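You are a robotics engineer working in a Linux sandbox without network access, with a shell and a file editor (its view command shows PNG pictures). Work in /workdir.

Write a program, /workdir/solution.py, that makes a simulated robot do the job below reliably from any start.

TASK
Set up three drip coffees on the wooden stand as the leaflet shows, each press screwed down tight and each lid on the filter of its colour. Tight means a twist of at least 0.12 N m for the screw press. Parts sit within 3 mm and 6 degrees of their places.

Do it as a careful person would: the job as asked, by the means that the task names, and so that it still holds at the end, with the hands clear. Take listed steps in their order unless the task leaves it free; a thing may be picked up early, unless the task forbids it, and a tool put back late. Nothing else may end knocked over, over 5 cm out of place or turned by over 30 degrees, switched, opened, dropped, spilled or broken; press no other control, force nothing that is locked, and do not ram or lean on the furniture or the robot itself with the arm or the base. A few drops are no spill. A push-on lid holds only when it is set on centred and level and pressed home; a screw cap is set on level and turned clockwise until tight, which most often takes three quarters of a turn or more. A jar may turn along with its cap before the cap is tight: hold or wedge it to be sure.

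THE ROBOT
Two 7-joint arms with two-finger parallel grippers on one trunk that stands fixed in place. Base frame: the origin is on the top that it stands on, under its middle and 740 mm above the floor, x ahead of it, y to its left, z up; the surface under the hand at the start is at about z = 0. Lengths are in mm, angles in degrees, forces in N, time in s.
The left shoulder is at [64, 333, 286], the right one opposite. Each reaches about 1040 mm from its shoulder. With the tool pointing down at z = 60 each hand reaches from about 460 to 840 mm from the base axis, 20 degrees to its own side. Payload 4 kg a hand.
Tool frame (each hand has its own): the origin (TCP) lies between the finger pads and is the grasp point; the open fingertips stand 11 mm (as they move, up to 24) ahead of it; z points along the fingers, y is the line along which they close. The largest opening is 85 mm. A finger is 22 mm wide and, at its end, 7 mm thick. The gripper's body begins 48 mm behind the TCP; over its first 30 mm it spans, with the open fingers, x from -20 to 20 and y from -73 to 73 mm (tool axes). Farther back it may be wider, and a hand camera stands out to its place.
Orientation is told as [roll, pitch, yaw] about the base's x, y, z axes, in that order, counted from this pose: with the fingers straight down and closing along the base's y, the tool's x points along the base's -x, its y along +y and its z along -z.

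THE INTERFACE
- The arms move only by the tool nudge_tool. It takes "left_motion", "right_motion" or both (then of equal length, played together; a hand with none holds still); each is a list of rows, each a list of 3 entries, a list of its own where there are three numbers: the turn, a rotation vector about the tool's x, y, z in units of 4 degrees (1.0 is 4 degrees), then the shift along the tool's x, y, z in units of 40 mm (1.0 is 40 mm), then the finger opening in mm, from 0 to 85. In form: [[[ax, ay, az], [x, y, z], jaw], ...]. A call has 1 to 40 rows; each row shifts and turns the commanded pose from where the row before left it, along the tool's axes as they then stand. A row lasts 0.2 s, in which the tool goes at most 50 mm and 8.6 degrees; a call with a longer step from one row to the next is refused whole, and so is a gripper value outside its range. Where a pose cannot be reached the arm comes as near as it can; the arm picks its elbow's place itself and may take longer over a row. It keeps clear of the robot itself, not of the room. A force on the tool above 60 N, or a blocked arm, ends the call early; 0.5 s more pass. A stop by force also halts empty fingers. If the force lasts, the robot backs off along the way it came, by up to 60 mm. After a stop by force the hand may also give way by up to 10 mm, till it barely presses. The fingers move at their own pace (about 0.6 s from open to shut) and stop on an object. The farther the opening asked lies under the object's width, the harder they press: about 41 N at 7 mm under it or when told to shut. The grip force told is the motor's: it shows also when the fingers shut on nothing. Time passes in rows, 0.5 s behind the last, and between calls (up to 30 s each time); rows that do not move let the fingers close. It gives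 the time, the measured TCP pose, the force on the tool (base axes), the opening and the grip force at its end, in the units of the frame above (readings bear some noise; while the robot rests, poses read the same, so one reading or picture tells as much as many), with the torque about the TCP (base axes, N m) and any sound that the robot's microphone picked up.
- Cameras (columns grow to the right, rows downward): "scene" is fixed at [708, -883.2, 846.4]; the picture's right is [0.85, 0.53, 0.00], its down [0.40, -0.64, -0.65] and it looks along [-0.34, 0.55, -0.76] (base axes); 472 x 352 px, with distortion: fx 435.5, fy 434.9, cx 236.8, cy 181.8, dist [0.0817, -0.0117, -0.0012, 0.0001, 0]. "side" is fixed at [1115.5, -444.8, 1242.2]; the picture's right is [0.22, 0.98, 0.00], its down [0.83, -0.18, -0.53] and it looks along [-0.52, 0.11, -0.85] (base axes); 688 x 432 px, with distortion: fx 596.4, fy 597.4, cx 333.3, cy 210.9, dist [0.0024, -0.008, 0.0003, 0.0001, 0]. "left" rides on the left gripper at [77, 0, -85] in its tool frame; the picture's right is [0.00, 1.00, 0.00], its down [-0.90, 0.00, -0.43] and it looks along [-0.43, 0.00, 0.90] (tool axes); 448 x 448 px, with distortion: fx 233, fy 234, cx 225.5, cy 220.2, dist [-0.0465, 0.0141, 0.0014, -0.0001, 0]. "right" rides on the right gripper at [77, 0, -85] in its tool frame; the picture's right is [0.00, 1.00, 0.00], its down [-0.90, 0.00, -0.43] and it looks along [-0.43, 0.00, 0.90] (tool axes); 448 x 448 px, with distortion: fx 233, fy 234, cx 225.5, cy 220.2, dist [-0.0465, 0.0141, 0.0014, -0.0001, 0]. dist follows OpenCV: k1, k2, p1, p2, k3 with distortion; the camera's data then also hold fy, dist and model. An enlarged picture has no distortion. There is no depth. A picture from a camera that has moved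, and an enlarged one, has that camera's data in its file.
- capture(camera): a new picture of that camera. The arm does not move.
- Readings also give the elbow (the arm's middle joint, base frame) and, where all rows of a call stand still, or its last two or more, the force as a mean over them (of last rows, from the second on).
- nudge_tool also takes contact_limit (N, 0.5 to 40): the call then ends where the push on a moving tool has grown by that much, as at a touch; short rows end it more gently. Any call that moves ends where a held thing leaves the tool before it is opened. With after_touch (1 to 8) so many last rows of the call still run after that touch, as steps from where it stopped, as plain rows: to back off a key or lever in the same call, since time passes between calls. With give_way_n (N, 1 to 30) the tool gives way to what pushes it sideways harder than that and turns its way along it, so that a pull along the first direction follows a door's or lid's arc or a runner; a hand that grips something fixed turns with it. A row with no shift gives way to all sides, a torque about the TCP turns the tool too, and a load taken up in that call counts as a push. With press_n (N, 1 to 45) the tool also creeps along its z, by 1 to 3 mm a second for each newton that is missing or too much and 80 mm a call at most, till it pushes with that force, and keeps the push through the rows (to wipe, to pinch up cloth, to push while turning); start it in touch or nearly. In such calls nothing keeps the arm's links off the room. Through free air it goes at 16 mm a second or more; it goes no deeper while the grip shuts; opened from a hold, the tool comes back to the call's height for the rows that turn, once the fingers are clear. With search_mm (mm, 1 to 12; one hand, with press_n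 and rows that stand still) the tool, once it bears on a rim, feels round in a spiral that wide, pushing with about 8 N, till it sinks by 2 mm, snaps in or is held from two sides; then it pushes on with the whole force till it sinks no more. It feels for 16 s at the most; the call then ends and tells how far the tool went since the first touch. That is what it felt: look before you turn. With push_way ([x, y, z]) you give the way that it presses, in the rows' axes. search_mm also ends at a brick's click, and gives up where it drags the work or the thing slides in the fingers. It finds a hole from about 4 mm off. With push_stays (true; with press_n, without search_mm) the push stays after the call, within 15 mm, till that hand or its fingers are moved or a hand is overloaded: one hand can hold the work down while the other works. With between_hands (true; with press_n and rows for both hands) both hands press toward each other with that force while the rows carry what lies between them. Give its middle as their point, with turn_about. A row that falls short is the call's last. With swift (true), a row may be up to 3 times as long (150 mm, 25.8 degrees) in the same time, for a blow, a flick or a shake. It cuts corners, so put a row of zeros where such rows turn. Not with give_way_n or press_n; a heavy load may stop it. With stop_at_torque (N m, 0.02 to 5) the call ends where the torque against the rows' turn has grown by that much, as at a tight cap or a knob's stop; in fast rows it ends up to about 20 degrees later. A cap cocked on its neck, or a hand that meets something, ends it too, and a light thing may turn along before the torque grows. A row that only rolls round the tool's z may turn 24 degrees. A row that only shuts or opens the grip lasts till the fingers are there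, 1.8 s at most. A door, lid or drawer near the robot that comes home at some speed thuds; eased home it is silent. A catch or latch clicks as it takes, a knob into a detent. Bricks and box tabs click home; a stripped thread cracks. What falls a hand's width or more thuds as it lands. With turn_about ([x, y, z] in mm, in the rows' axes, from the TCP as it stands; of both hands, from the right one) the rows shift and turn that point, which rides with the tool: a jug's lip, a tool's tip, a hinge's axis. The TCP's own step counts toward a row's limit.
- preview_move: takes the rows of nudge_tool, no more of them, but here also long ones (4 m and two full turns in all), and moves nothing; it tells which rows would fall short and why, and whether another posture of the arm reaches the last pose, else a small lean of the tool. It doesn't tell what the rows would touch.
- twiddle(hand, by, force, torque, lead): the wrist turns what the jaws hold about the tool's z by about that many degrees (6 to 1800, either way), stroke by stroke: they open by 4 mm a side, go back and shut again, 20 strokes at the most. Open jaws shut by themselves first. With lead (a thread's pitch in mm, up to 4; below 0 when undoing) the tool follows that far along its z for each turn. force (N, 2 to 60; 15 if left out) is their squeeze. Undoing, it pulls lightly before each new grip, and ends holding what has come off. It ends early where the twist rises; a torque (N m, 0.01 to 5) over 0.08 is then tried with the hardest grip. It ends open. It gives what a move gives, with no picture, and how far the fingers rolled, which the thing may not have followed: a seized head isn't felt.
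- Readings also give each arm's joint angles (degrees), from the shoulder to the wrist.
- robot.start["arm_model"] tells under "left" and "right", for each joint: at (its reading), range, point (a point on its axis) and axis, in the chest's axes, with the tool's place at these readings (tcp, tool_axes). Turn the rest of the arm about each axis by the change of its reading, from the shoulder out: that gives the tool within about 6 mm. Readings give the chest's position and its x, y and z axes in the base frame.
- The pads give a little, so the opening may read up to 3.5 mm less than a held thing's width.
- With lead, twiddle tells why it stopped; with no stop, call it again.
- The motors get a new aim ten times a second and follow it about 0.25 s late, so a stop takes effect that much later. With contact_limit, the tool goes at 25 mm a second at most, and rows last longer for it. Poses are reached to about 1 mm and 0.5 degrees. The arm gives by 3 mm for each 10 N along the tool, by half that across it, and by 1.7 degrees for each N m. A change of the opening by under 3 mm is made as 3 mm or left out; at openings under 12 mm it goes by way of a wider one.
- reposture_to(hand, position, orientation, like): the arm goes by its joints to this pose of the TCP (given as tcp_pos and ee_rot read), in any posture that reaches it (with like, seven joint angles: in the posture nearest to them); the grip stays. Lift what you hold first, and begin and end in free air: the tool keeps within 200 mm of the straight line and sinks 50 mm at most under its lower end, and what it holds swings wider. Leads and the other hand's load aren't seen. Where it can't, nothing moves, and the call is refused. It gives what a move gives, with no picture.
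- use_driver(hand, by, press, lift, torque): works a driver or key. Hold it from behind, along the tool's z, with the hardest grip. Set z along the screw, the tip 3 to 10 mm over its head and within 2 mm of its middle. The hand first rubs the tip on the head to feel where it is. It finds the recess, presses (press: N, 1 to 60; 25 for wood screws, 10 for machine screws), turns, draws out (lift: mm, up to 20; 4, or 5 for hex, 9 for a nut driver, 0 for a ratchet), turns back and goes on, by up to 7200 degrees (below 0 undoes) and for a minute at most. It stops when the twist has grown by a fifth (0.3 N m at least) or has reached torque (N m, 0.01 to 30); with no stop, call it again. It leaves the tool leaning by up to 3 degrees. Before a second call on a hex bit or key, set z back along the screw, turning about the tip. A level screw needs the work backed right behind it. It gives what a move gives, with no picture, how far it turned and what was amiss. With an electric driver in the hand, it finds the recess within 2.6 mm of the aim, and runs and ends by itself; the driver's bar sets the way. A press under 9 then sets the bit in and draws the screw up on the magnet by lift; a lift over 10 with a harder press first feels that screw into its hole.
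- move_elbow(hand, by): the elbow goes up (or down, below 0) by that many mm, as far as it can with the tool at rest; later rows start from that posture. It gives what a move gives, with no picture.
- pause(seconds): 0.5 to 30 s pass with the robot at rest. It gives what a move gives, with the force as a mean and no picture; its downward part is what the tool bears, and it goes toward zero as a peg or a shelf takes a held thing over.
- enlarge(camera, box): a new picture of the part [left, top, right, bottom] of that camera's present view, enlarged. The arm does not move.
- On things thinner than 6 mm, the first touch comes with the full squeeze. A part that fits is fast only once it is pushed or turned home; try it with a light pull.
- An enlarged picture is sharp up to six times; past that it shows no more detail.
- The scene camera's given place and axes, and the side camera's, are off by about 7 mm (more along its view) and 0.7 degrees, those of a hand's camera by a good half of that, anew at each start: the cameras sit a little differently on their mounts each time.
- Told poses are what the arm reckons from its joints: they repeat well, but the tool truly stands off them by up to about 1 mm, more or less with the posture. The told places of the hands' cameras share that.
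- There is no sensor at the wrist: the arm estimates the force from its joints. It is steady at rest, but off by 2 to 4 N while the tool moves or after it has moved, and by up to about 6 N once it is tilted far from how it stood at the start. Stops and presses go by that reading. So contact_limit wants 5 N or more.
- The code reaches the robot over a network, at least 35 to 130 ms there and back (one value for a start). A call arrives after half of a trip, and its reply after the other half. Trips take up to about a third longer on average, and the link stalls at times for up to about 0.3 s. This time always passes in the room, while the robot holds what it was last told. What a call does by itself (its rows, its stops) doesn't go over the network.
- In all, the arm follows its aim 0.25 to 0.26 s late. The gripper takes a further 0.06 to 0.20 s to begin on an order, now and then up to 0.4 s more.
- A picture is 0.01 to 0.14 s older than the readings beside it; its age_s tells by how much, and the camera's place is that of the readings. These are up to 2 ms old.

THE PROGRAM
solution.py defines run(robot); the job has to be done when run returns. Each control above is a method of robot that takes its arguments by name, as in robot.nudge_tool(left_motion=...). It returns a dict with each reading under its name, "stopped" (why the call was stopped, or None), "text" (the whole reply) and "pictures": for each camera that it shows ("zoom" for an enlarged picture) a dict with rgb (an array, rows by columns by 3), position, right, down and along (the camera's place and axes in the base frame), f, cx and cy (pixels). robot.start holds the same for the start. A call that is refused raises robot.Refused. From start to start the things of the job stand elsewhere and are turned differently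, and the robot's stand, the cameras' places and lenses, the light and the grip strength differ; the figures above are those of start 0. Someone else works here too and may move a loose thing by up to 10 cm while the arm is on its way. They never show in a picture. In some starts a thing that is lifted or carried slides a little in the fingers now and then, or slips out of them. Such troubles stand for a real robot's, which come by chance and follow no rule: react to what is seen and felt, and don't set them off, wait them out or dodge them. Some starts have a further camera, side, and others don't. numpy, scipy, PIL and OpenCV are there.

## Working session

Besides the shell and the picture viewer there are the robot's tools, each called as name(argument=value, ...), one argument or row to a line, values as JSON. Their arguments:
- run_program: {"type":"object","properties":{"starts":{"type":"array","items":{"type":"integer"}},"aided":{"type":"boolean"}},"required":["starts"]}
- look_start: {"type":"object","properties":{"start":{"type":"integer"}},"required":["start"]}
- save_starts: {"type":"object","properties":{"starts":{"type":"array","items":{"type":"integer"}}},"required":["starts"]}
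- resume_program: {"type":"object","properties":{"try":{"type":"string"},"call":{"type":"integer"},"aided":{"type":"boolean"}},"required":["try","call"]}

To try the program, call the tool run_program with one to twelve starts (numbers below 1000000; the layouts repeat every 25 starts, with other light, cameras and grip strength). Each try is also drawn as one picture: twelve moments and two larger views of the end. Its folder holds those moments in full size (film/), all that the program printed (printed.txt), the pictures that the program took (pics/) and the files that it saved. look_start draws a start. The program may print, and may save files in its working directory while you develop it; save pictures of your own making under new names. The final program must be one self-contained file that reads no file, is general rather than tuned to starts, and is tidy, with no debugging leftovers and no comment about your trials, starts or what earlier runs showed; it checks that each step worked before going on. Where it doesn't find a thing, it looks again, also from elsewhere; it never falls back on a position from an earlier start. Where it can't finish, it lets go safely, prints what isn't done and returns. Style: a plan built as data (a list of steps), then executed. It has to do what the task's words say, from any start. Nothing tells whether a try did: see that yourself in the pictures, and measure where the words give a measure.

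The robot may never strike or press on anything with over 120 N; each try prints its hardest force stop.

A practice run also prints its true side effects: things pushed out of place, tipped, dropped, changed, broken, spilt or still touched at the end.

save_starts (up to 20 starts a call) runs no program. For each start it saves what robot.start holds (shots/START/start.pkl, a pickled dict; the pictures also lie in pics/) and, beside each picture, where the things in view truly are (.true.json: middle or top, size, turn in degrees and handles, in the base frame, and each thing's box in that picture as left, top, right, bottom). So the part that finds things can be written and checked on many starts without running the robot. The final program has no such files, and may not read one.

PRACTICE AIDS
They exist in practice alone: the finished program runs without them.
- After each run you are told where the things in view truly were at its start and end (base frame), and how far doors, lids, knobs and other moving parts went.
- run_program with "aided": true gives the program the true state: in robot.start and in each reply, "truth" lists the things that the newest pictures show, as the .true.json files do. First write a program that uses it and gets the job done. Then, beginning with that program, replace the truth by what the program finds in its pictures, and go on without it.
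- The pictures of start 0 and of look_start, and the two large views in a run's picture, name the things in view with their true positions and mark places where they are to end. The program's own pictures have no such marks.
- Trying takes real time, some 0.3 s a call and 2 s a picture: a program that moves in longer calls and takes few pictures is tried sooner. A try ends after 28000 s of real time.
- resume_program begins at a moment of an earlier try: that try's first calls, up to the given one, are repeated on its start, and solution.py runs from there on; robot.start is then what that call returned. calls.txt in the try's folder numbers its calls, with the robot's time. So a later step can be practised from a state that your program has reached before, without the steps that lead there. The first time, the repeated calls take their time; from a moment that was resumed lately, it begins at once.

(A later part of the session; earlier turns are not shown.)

```bash
cd /workdir && sed -n 1,404p src/p4_job.py
```

```text
# ------------------------------------------------------------------ the room

ROOM_CORNER = (720.0, LEAFLET_DEPTH + 10)      # the nearest that the two walls can be, in the leaflet's frame


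class Room:
    """What is known of the things on the table."""

    def __init__(self):
        self.stand = self.leaflet = None
        self.corner = None      # of the two walls
        self.things = []

    def places(self, margin):
        """Points all over the part of the table that is in use, and so far beyond."""
        grid = level_grid(span(450 + margin, 30), span(270 + margin, 30) - 270, 0)
        return apply(self.leaflet, grid.reshape(-1, 3))

    def distances(self, points, spare=()):
        """How far some points are from all but the spared things."""
        solids = np.reshape([solid for thing in self.things if thing not in spare for solid in thing.solids], (-1, 5))
        local, radii, halves = points[:, None] - solids[:, :3], solids[:, 3], solids[:, 4] / 2
        outside = np.maximum([norm(local[..., :2], axis=2) - radii, abs(local[..., 2] - halves) - halves], 0)
        gaps = [norm(outside, axis=0).min(axis=1, initial=np.inf)]
        if self.stand is not None:
            gaps.append(norm(np.maximum(abs(apply(inv(self.stand), points)) - [*STAND_HALF, STAND_TOP], 0), axis=1))
        if self.leaflet is not None:
            x, y, z = apply(inv(self.leaflet), points).T
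            before = (z * LEAFLET_RUN - y * LEAFLET_TOP) / np.hypot(LEAFLET_RUN, LEAFLET_TOP)
            margin = 2 if any(thing.fallen for thing in spare) else 10      # a fallen part may lie right against it
            gaps += [np.max([abs(x) - LEAFLET_HALF, z - LEAFLET_TOP, before], axis=0) - margin,
                     self.corner[0] - x, self.corner[1] - y]
        return np.min(gaps, axis=0)

    def clearance(self, balls, spare=()):
        """The least gap between some balls and the table or all but the spared things."""
        return (np.minimum(self.distances(balls[:, :3], spare), balls[:, 2]) - balls[:, 3]).min()

    def is_taken(self, pose):
        """Whether the stand, the leaflet or a known thing is at this place of the table."""
        if self.stand is not None and np.all(abs((inv(self.stand) @ pose)[:2, 3]) < STAND_HALF):
            return True
        x, y = (inv(self.leaflet) @ pose)[:2, 3]
        if y > LEAFLET_DEPTH or y > 0 and abs(x) < LEAFLET_HALF:
            return True
        return any(apart(thing.pose, pose) < 35 for thing in self.things)

    def bodies(self, *spare):
        return [thing.body for thing in self.things if thing not in spare]

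    def around(self, thing):
        """A thing with all that is under, in and on it."""
        return [near for near in self.things if apart(near.pose, thing.pose) < 20]

    def loose(self, kind, colour):
        return [thing for thing in self.things if (thing.kind, thing.colour, thing.placed) == (kind, colour, False)]

    def add(self, thing):
        if thing.colour:
            self.things = [old for old in self.things if old not in self.loose(thing.kind, thing.colour)]
        self.things.append(thing)


def gap_between(balls, others):
    return (norm(balls[:, None, :3] - others[:, :3], axis=2) - balls[:, 3:] - others[:, 3]).min()


# ------------------------------------------------------------------ grips and seats

@dataclass(frozen=True)
class Grip:
    """A grip from above."""
    width: float
    opening: float      # on the way to and from the part
    height: float       # at which the fingers cross the part's axis
    bite: float         # how far the fingertips reach past that
    turns: tuple        # of the hand, from the part's x axis

    def fits(self, width):
        return abs(width - self.width) < 3.5

    @property
    def shut(self):
        """The opening that gives the full force, yet does not bat at a part that falls out."""
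        return self.width - 10 if self.width > 25 else 0

    def reach(self, lean):
        """The bite of leaning fingers, whose corners go no lower than upright ones."""
        return (self.bite - 11 * np.sin(lean)) / np.cos(lean)

    def hold(self, pitch):
        """The tool's pose in the frame of the part, before any turn."""
        lean = np.radians(abs(pitch))
        more = max(4 - self.reach(lean), 0)     # fingers that would hardly reach the axis cross it higher up
        ahead = self.reach(lean) + more - tip_ahead(self.width)
        return tool_pose((0, 0, self.height + more * np.cos(lean)), 0, pitch) @ frame((0, 0, ahead))


@dataclass(frozen=True)
class SideGrip(Grip):
    """A grip across a part that has fallen over."""
    pitches: tuple      # of the fingers, from the part's axis
    overhung: bool = False      # the fingers have to come along their own line

    def fits(self, width):
        return -3.5 < width - self.width < 16       # a filter's ear may lie under a finger

    def reach(self, lean):
        return self.bite


ANY_TURN = tuple(range(0, 360, 15))
GRIPS = {
    "glass": [Grip(65.3, OPEN, 80.0, 26.0, ANY_TURN)],
    "filter": [Grip(59.6, OPEN, 47.0, 21.0, tuple(turn for turn in ANY_TURN if abs(wrap(turn, 180)) <= 30)),
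               Grip(59.6, OPEN, 47.0, 21.0, (45, 135, 225, 315))],
    "press": [Grip(6.8, 20.0, 39.5, 7.5, (0, 180)), Grip(21.8, 30.0, 39.5, 7.5, (90, 270))],
    "lid": [Grip(15.6, 36.0, 28.5, 6.5, ANY_TURN)],
}
FROM_ABOVE = (0, 12, -12, 180, 168, 192)
SIDE_GRIPS = {
    "glass": [SideGrip(62.5, 78.0, 55.0, 14.0, FROM_ABOVE, range(35, 116, 10))],
    "filter": [SideGrip(58.5, OPEN, 25.0, 10.0, FROM_ABOVE, range(45, 76, 10)),
               SideGrip(58.5, OPEN, 31.0, 10.0, FROM_ABOVE, range(85, 106, 10)),
               SideGrip(56.0, 63.0, 2.0, 4.0, ANY_TURN[::3], (180,))],
    "press": [SideGrip(51.0, 65.0, 1.5, 11.0, FROM_ABOVE, range(55, 146, 10)),
              SideGrip(11.6, 32.0, 18.0, 5.0, FROM_ABOVE, (80, 88), True)],
    "lid": [SideGrip(63.5, 77.0, 7.0, 10.0, FROM_ABOVE, range(75, 166, 10))],
}
SETTLING_TILTS = {"glass": (0, 10), "filter": (0, 15, 30), "press": (25, 40), "lid": (25, 40)}
PITCHES = (0, 8, -8, 15, -15, 22, -22, 29)
FAR_PITCHES = (-29, 36, 43, 50)     # only for bringing a part within easier reach
HOVER = 45.0


@dataclass(frozen=True)
class Seat:
    below: str          # what a part goes on or into
    height: float       # of the part's foot over the table
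    depth: float        # of the part's foot under the mouth that takes it


SEATS = {"glass": Seat("stand", 10.2, 11.8), "filter": Seat("glass", 89.0, 6.0),
         "press": Seat("filter", 116.0, 33.0), "lid": Seat("filter", 143.0, 6.0)}
THREAD_TURNS, THREAD_LENGTH = 6, 6.6
FAINT_PUSH, LIGHT_PUSH, FIRM_PUSH, HARDEST_PUSH = 5.0, 10.0, 35.0, 44.0
TIGHT = 0.12


@dataclass
class Load:
    """A part in the fingers, or one that is to be taken."""
    thing: Thing
    grip: Grip
    hold: np.ndarray    # the tool in the frame of the part
    turn: float         # of the hand, from the part's x axis
    troubles: int = 0

    @property
    def grasp(self):
        return self.thing.pose @ frame(yaw=self.turn) @ self.hold

    @property
    def slack(self):
        """How far an upright part can slide down before it leaves the fingers."""
        tips = apply(self.hold, (0, 0, tip_ahead(self.grip.width)))
        return 0.0 if self.thing.fallen else max(KINDS[self.thing.kind].height - tips[2], 0.0)

    @property
    def hover(self):
        """The height over its seat at which the part is clear, however far it has slid."""
        return SEATS[self.thing.kind].depth + max(self.slack + 12, 24)

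    @property
    def balls(self):
        shape = KINDS[self.thing.kind]
        heights = np.linspace(min(22 - self.slack, 10), shape.height - 10, 4)
        rims = np.vstack([ring(shape.radius - 10, height, count=12)[:, :3] for height in heights])
        return moved_balls(inv(self.hold), np.c_[rims, np.full(len(rims), 12.0)])


# ------------------------------------------------------------------ the job

LOOKOUTS = ((280, 300, 0, -10), (300, 360, 0, 15), (470, 340, 0, 10), (600, 330, 0, 25))    # radius to pitch
PLAIN_WAYS = [(height, np.outer([0, 1, 0], [0, -pull, 0, 0]))
              for height in (0, 130, 165, 200, 240, 290, 340, 400, 470) for pull in (0, 120, -120, 240)]
DETOURS = [(130, detour) for detour in np.random.default_rng(0).normal([0, 0, 100, 0], [12, 110, 90, 45], (200, 3, 4))]
NO_WAY = -np.inf
FIRST = itemgetter(0)


class Job:
    def __init__(self, robot):
        readings = dict(robot.start)
        self.arms = {name: Arm(robot, name, readings) for name in ("right", "left")}
        self.room = Room()
        self.colours = None
        self.stacks = [{} for _ in HOLLOWS]
        self.views = [arm.view(arm.lens) for arm in self.arms.values()]
        self.fixed_views = [View(picture, camera_pose(picture), picture)
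                            for name, picture in robot.start["pictures"].items() if name not in self.arms]
        self.looked_at, self.grasps = [], []    # what was tried before, so that the next try differs

    @property
    def hands(self):
        return [arm for arm in self.arms.values() if arm.usable]

    # getting about

    def other(self, arm):
        return next(one for one in self.arms.values() if one is not arm)

    def gap(self, arm, pose, spare=(), opening=OPEN, load=None, beside=None, strain=1.0):
        """How clear the arm is at a pose, with the other arm at rest or beside it; NO_WAY if out of reach."""
        if arm.posture(pose)[2] > strain + 0.005:
            return NO_WAY
        other = self.other(arm)
        hand = moved_balls(pose, np.vstack([hand_balls(opening), load.balls]) if load else hand_balls(opening))
        balls = np.vstack([hand, arm.links(pose)])
        robot = np.vstack([MAST, other.balls(other.rests[0] if beside is None else beside)])
        to_robot = min(gap_between(balls, robot), gap_between(hand, arm.column()))
        return min(self.room.clearance(balls, spare), to_robot - 10)

    def gap_now(self, arm, pose):
        opening = arm.load.grip.width if arm.load else arm.jaw
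        return self.gap(arm, pose, (), opening, arm.load, self.other(arm).pose, max(1.0, arm.posture(arm.pose)[2]))

    def find_way(self, arm, goal):
        """The first way to a pose that is clear, or None."""
        start = arm.pose
        near = apart(start, goal) < 200 and norm(turn_between(start, goal)) < 45
        ways = [partial(line, start, goal)] if near else []
        ways += [partial(arm.sweep, goal, height, detour) for height, detour in PLAIN_WAYS + DETOURS
                 if height or arm.load]
        at_ends = max(min(self.gap_now(arm, start), self.gap_now(arm, goal)) - 3, -10)
        for need, way in itertools.product(sorted({min(at_ends, gap) for gap in (20, 12, 4)}, reverse=True), ways):
            if all(self.gap_now(arm, pose) >= need for pose in way()) and arm.can_follow(list(way())):
                return list(way())
        return None

    def travel(self, arm, *goals):
        """Takes an arm to the first of these poses that a clear way leads to."""
        arm.lift_elbow(min(self.room.distances(arm.shoulder[None] + UPPER_ARM * UP)[0] / 4, 120))
        path = next(filter(None, (self.find_way(arm, goal) for goal in goals)), None)
        if path is None:
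            raise Trouble(f"the {arm.name} arm finds no clear way")
        arm.move(*path)

    def park(self, arm):
        if arm.load:
            raise Trouble(f"the {arm.name} hand still holds the {arm.load.thing}")
        if norm(arm.pose[:3, 3] - arm.rests[0][:3, 3]) > 10:
            self.travel(arm, *arm.rests)
            arm.lift_elbow(30)

    def visit(self, arm, poses):
        """Takes an arm to the first of these poses that is clear, with the other arm out of the way."""
        self.park(self.other(arm))
        poses = sorted(poses, key=lambda pose: -min(self.gap_now(arm, pose), 12))
        self.travel(arm, *(pose for pose in poses[:4] if self.gap_now(arm, pose) > 3))

    def send(self, poses_of, *arguments):
        """Sends the open hand that has most room to one of its poses; gives that arm."""
        def merit(arm):
            poses = poses_of(arm, *arguments)
            return max((min(self.gap(arm, pose), 20) - k for k, pose in enumerate(poses)), default=NO_WAY)

        arm = max(self.hands, key=merit)
        arm.jaw = OPEN
        self.visit(arm, poses_of(arm, *arguments))
        return arm

    # looking

    def missing(self):
        """The kinds and colours of the parts whose place is not known."""
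        things = self.room.things + [arm.load.thing for arm in self.arms.values() if arm.load]
        names = [(thing.kind, thing.colour) for thing in things]
        coloured = [(kind, colour) for kind in KINDS if kind not in PALE_KINDS for colour in COLOURS]
        return ([(kind, "") for kind in PALE_KINDS if names.count((kind, "")) < len(HOLLOWS)]
                + [name for name in coloured if name not in names])

    def look_round(self, arm, view):
        """Notes new things in a whole picture, and forgets those that have left."""
        for thing in [thing for thing in self.room.things if not thing.placed]:
            points = apply(thing.pose, ring(18, KINDS[thing.kind].rings[0][1], count=24)[:, :3])
            if view.shows(points).all() and view.look_up("table", points).mean() > 0.85:
                self.room.things.remove(thing)
        for spot in spot_things(view):
            if not self.room.is_taken(spot.pose) and view.shows(spot.pose[:3, 3]):
                thing = identify(arm.zoom(hull(*spot.body, 14)), spot)
                if thing and not self.room.is_taken(thing.pose):
                    self.room.add(thing)
                    arm.spotted.append((thing, view.pose))

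    def measure(self, arm, thing, reach, slack=STANDING, depth=4):
        """A thing's pose from an enlarged picture; it has to be within reach of where it is expected."""
        view = arm.zoom(hull(*thing.body, reach + 4))
        hiders = [body for body in self.room.bodies(thing) if apart(body[0], thing.pose) > 20]
        if arm.load:
            hiders.append((arm.pose @ inv(arm.load.hold), KINDS[arm.load.thing.kind].radius + 3, 30))
        if thing.astray_on_stand:
            pose = find_seated(view, thing.kind, thing.pose)
        else:
            steps = span(reach, 1)
            pose = find_part(view, thing.kind, grid_of_poses(thing.pose, steps, steps, span(depth, 2)), slack, hiders)
        if pose is None:
            raise Missing(f"the {thing} is not where it was", thing)
        return view, pose

    def lookouts(self):
        """Yields arms with poses, each of which shows the most of what has been seen least of the table."""
        points, options = self.room.places(90) + 30 * UP, []
        posts = [frame(), *(frame(arm.shoulder * [1, 1, 0]) for arm in self.arms.values())]
        for arm, bearing, values in itertools.product(self.hands, range(-126, 127, 18), LOOKOUTS):
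            pose = arm.from_polar(bearing, *values)
            if self.gap(arm, pose) > 20:
                view = HandView(arm.lens, pose, arm.mount, arm.lens, OPEN)
                steep = unit(view.pose[:3, 3] - points)[:, 2] > 0.8
                hidden = np.any([behind(view, points, post, 55, 330) for post in posts], axis=0)
                options.append((arm, pose, view.shows(points) & steep & ~hidden))
        unseen = np.ones(len(points))
        for _ in range(min(len(options), 15)):
            gains = [unseen @ shown / (1000 + norm(arm.pose[:3, 3] - pose[:3, 3])) for arm, pose, shown in options]
            arm, pose, shown = options.pop(np.argmax(gains))
            unseen[shown] /= 4
            yield arm, pose

    def tour(self, *places):
        """Yields arms with whole pictures, from over these places and then from all round the table."""
        for place, twist in itertools.product(places, (70, -70)):
            with suppress(Trouble):
                arm = self.send(Arm.looking_down, place * [1, 1, 0] + 365 * UP, twist)
                yield arm, arm.look()
        for arm, pose in self.lookouts():
            arm.jaw = OPEN
            with suppress(Trouble):
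                self.visit(arm, [pose])
                yield arm, arm.look()

    def find_walls(self):
        """Finds the leaflet, which stands along a wall; till then the hands only rise and turn on the spot."""
        for turn in LOOKING_TURNS:
            leaflet = find_leaflet(self.views + self.fixed_views)
            if leaflet is not None:
                break
            for arm in self.arms.values():
                arm.move(*arm.sweep(arm.from_polar(*arm.polar(arm.pose)[:2], 360, turn), 360, 0))
                self.views.append(arm.look())
        else:
            raise Trouble("the leaflet is not to be seen")
        shoulders = apply(inv(leaflet), [arm.shoulder for arm in self.arms.values()])
        self.room.leaflet, self.room.corner = leaflet, np.maximum(ROOM_CORNER, shoulders.max(axis=0)[:2] + [150, 90])
        for arm in self.arms.values():
            rests = [arm.resting(outward) for outward in range(30, -61, -10)]
            rests.sort(key=lambda pose: -min(self.room.clearance(moved_balls(pose, hand_balls(OPEN))), 80))
            arm.rests = rests[:3]

    def survey(self):
        """Looks over the table till the stand, the leaflet's colours and all parts are known."""
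        room = self.room
        for count, (arm, view) in enumerate(self.tour()):
            self.views.append(view)
            if room.stand is None and count > 0:
                pose, agreement = find_stand(self.views)
                room.stand = pose if agreement > 0.62 else None
            if self.colours is None and count > 1:
                self.find_walls()
                self.colours = read_colour_order(self.views, room.leaflet)
            self.look_round(arm, view)
            if room.stand is not None and self.colours and not self.missing():
                return
        if room.stand is None or self.colours is None:
            raise Trouble("the stand or the leaflet's colours are not to be seen")

    def search(self, *places):
        """Looks for the parts that have gone astray, standing or fallen, first near these places."""
        examined = []
        for count, (arm, view) in enumerate(self.tour(*places)):
            self.look_round(arm, view)
            for kind, colour in self.missing():
                for patch in spot_patches(view, kind, colour):
                    point = apply(patch, [(0, 0, LIES[kind][0].middle)])
                    known = self.room.is_taken(patch) or any(behind(view, point, *body) for body in self.room.bodies())
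                    new = all(apart(patch, old) > 30 for old in examined)
                    if new and not known and (kind, colour) in self.missing():
                        examined.append(patch)
                        with suppress(Trouble):
                            self.examine(kind, colour, patch)
            if count == 1:
                self.search_stand()
            if not self.missing():
                return

    def examine(self, kind, colour, place):
        """Looks from straight above whether a part lies on its side near a place."""
        arm = self.send(Arm.looking_down, place[:3, 3] + 255 * UP)
        pose = find_fallen(arm.zoom(hull(place, 85, 40)), kind, colour, place)
        if pose is None:
            self.look_round(arm, arm.look())
        else:
            self.room.add(Thing(kind, colour, pose))
```

```bash
cd /workdir && cat src/p3_arm.py
```

```text
# ------------------------------------------------------------------ the arms

UPPER_ARM, FOREARM, WRIST = 421.0, 314.4, 309.5
SPAN = (265.0, 718.0)       # shoulder to wrist, short of the elbow's limits
BEND = (14.0, 112.0)        # between forearm and tool
ROLL, TWIST = 100.0, 152.0  # of the forearm and of the last joint, either way
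OPEN = 85.0
GIVE = 0.42                 # mm that a push of 1 N puts between the aim and the tool
STILL = [[0, 0, 0], [0, 0, 0]]
LOOKING_TURNS = (0, 45, -45, 90, -90)


def tip_ahead(opening):
    """How far the fingertips stand ahead of the TCP."""
    return np.interp(opening, [0, 20, 40, 60, 75, 85], [24.5, 24.0, 22.5, 19.0, 15.0, 11.0])


def chain(a, b, radius):
    """Balls (x, y, z, radius) along a line."""
    count = int(norm(np.subtract(b, a)) / radius) + 2
    return np.c_[np.linspace(a, b, count), np.full(count, radius)]


def moved_balls(pose, balls):
    return np.c_[apply(pose, balls[:, :3]), balls[:, 3]]


def hand_balls(opening):
    """Balls that fill the fingers, the gripper, its cameras and the wrist (tool frame)."""
    half, tip = opening / 2, tip_ahead(opening)
    finger = [(-7, half + 4, tip - 4, 4), (7, half + 4, tip - 4, 4), (0, half + 7, tip - 14, 8),
              (0, half + 7, tip - 26, 10), (0, half + 12, tip - 42, 14), (0, half / 2 + 32, -40, 16),
              (0, half / 5 + 48, -72, 18), (0, 20, -62, 20), (58, 28, -155, 24)]
    body = [(0, 0, -100, 42), (-46, 0, -108, 24), (80, 0, -100, 22)]
    return np.vstack([finger, np.multiply(finger, [1, -1, 1, 1]), body,
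                      chain([0, 0, -145], [0, 0, -WRIST], 48)])


MAST = np.vstack([[(0, 0, 25, 56), (-5, 0, 100, 50), (-110, 0, 900, 100)],
                  chain([0, 0, 130], [-150, 0, 800], 28)])


def tool_pose(place, yaw, pitch=0.0):
    """The fingers point down; with a positive pitch their tips lean to the camera's side."""
    return frame(place, yaw, pitch) @ FINGERS_DOWN


def line(start, goal):
    """Poses along a straight way."""
    shift, swing = goal[:3, 3] - start[:3, 3], turn_between(start, goal)
    count = int(max(norm(shift) / 30, norm(swing) / 7)) + 1
    return [shifted(start @ small_move(np.r_[0, 0, 0, swing * share]), shift * share)
            for share in np.arange(1, count + 1) / count]


class Arm:
    """One arm: its readings, its camera, what it can reach, and its moves."""

    def __init__(self, robot, name, readings):
        self.robot, self.name, self.readings = robot, name, readings
        model = robot.start["arm_model"][name]
        self.shoulder = np.array([*model["point"][0][:2], readings["chest position"][2]])
        self.twist_sign = -np.sign(np.dot(model["axis"][6], np.array(model["tool_axes"])[:, 2]))
        self.lens = robot.start["pictures"][name]
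        self.mount = inv(self.pose) @ camera_pose(self.lens)
        self.aim, self.jaw, self.load = self.pose, OPEN, None
        self.usable = True          # but not once its camera has failed to be calibrated
        self.rests = [self.pose]    # the farthest out of the way first
        self.idle_twists = []       # what it reads with nothing to turn
        self.spotted = []           # things, with where its camera was

    def reading(self, what):
        return np.array(self.readings[f"{self.name}_{what}"], float)

    @property
    def pose(self):
        return frame(self.reading("tcp_pos"), *self.reading("ee_rot")[::-1]) @ FINGERS_DOWN

    @property
    def twist(self):
        return self.reading("wrist_torque")[2]

    # what it sees

    def view(self, picture):
        return HandView(picture, self.pose, self.mount, self.lens, float(self.reading("width")))

    def look(self):
        return self.view(self.call("capture", camera=self.name)["pictures"][self.name])

    def zoom(self, points):
        """An enlarged picture of these points."""
        pixels = pinhole(self.lens, self.pose @ self.mount, points)
        size = np.array(self.lens["rgb"].shape[1::-1])
        half = int(np.clip(np.ptp(pixels, axis=0).max(), size.min() / 6, size.min()) / 2)
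        middle = np.clip((pixels.min(axis=0) + pixels.max(axis=0)) / 2, half, size - half).astype(int)
        box = np.r_[middle - half, middle + half].tolist()
        return self.view(self.call("enlarge", camera=self.name, box=box)["pictures"]["zoom"])

    # what it can reach

    def polar(self, pose):
        """Bearing and radius of the wrist, height of the TCP, twist, pitch and roll of a pose."""
        wrist = pose[:3, 3] - WRIST * pose[:3, 2] - self.shoulder
        roll, pitch, yaw = Rotation.from_matrix((pose @ FINGERS_DOWN)[:3, :3]).as_euler("xyz", degrees=True)
        bearing = heading(wrist)
        return np.array([bearing, norm(wrist[:2]), pose[2, 3], wrap(yaw - bearing - 180), pitch, roll])

    def from_polar(self, bearing, radius, height, twist=0.0, pitch=0.0, roll=0.0):
        """The pose with these values, drawn in or pushed out as far as the arm needs."""
        pose = frame((0, 0, height), bearing + twist + 180, pitch, roll) @ FINGERS_DOWN
        rise = height - WRIST * pose[2, 2] - self.shoulder[2]
        radius = np.clip(radius, *np.sqrt(np.maximum(np.square(SPAN) - rise ** 2, 1.0)) + [0.01, -0.01])
        way = np.array([np.cos(np.radians(bearing)), np.sin(np.radians(bearing))])
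        pose[:2, 3] = self.shoulder[:2] + radius * way + WRIST * pose[:2, 2]
        return pose

    def raised(self, pose, by):
        return self.from_polar(*self.polar(pose) + [0, 0, by, 0, 0, 0])

    def resting(self, outward):
        """A pose high over all that the other arm does, turned so far away from that arm."""
        return self.from_polar(outward * np.sign(self.shoulder[1]), 240, 865, 0, 75)

    def over(self, place, twist=0.0):
        """The upright pose at a place; with no twist the camera is on the far side."""
        return tool_pose(place, heading(place - self.shoulder) + 180 + twist)

    def hovering(self, place, twist=0.0):
        """Upright poses over a place or nearly so, the best first."""
        poses = (self.raised(self.over(place, twist + turn), rise) for rise in (0, 50) for turn in LOOKING_TURNS)
        return [pose for pose in poses if norm(pose[:2, 3] - place[:2]) < 70]

    def looking_down(self, place, twist=0.0):
        """Poses with the camera at a place, the best first."""
        yaw = heading(place - self.shoulder) + 180 + twist
        return [tool_pose(place, yaw + turn, pitch) @ frame(-self.mount[:3, 3])
                for pitch in (0, 25, -20, 45) for turn in LOOKING_TURNS]

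    def posture(self, pose):
        """Elbow, wrist and strain with the elbow up; a strain over 1 is out of reach."""
        wrist = pose[:3, 3] - WRIST * pose[:3, 2]
        reach, way = norm(wrist - self.shoulder), unit(wrist - self.shoulder)
        along = np.clip((UPPER_ARM ** 2 - FOREARM ** 2 + reach ** 2) / (2 * reach), -UPPER_ARM, UPPER_ARM)
        elbow = self.shoulder + along * way + np.sqrt(UPPER_ARM ** 2 - along ** 2) * unit(UP - way * way[2])
        forearm = pose[:3, :3].T @ unit(wrist - elbow)
        hinge = pose[:3, :3].T @ unit(np.cross(UP, way))
        bend = np.degrees(np.arccos(np.clip(forearm[2], -1, 1)))
        roll = heading([np.cross(hinge, forearm)[2], hinge[2]])
        strain = max(abs(2 * reach - sum(SPAN)) / np.ptp(SPAN), abs(2 * bend - sum(BEND)) / np.ptp(BEND),
                     abs(roll) / ROLL, abs(heading(forearm)) / TWIST, abs(heading(way)) / 150)
        return elbow, wrist, strain

    def column(self):
        return np.vstack([chain(self.shoulder * [1, 1, 0], self.shoulder, 50), (*self.shoulder, 62)])

    def links(self, pose):
        elbow, wrist, _ = self.posture(pose)
        return np.vstack([chain(self.shoulder + 60 * UP, elbow, 52), chain(elbow, wrist, 50)])

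    def balls(self, pose):
        return np.vstack([self.column(), self.links(pose), moved_balls(pose, hand_balls(OPEN))])

    def sweep(self, goal, height, detour):
        """Yields poses that swing round the shoulder to a goal, at least so high and by three corners.

        The detour moves each corner by a bearing, a radius, a height and a twist.
        """
        first, last = self.polar(self.pose), self.polar(goal)
        felt = self.twist_sign * self.reading("joint angles")[6]
        first[3] = felt + wrap(first[3] - felt)
        corners = np.array([first, first, (first + last) / 2, last, last])
        if self.load:
            corners[2, 2] = min(first[2], last[2])
        corners[1:4, :4] += detour
        corners[1:4, 2] = np.maximum(corners[1:4, 2], height)
        for a, b in zip(corners, corners[1:]):
            arc = np.radians(b[0] - a[0]) * max(a[1], b[1])
            count = int(max(norm([arc, *(b - a)[1:3]]) / 30, norm((b - a)[3:]) / 7)) + 1
            for values in np.linspace(a, b, count + 1)[1:]:
                if norm(b - a) > 1 and norm(values - last) > 1:
                    yield self.from_polar(*values)
        yield goal

    def can_follow(self, path):
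        rows = self.rows(path[:-1:len(path) // 39 + 1] + path[-1:], step=1e4, turn=1e4)
        return "fall short" not in self.robot.preview_move(**{f"{self.name}_motion": rows})["text"]

    # its moves

    def rows(self, path, step=45.0, turn=8.0):
        rows, here = [], self.aim
        for goal in path:
            shift, swing = goal[:3, 3] - here[:3, 3], turn_between(here, goal)
            count = int(max(norm(shift) / step, norm(swing) / turn)) + 1
            axes, each = here[:3, :3], Rotation.from_rotvec(swing / count, degrees=True).as_matrix()
            for _ in range(count):
                rows.append([list(swing / count / 4), list(axes.T @ shift / count / 40), self.jaw])
                axes = axes @ each
            here = goal
        return rows

    def call(self, control, **arguments):
        reply = getattr(self.robot, control)(**arguments)
        self.readings.update(reply)
        return reply

    def play(self, rows, goal, **options):
        """Runs rows that lead to a goal; returns why they stopped early, or None."""
        for at in range(0, len(rows), 40):
            stopped = self.call("nudge_tool", **{f"{self.name}_motion": rows[at:at + 40]}, **options)["stopped"]
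            if stopped:
                break
        # Rows count from the arm's own aim, which the readings follow only to within a step of its motors.
        miss = np.r_[apply(inv(goal), self.pose[:3, 3]), turn_between(goal, self.pose)]
        arrived = not stopped and abs(miss).max() < 1.2
        self.aim = goal @ small_move(0.3 * miss) if arrived else self.pose
        return stopped

    def move(self, *path):
        """Moves through free air, and gently with a part in the fingers."""
        rows = self.rows(path, 16.0, 7.0) if self.load else self.rows(path)
        stopped = self.play(rows + [STILL + [self.jaw]], path[-1])
        if stopped:
            raise Trouble(f"the {self.name} arm was stopped: {stopped}")

    def settle(self, goal):
        """Moves to a near pose, as exactly as the motors can."""
        for _ in range(3):
            self.move(goal)
            if norm(self.pose[:3, 3] - goal[:3, 3]) < 0.7 and norm(turn_between(self.pose, goal)) < 0.5:
                return
        if norm(self.pose[:3, 3] - goal[:3, 3]) > 2.0:
            raise Trouble(f"the {self.name} arm does not reach its aim")

    def feel(self, goal, step):
        """Moves gently till the goal or a touch; says whether it touched."""
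        touched = self.play(self.rows([goal], step), goal, contact_limit=7)
        if not touched and norm(self.pose[:3, 3] - goal[:3, 3]) > 5:
            raise Trouble(f"the {self.name} arm falls short")
        return bool(touched)

    def set_jaw(self, opening):
        self.jaw = float(opening)
        self.play([STILL + [self.jaw]], self.aim)
        return float(self.reading("width"))

    def lift_elbow(self, leeway):
        """Brings back an elbow that has wandered to the side."""
        if norm(self.reading("elbow") - self.posture(self.pose)[0]) > leeway:
            self.call("move_elbow", hand=self.name, by=300)
```

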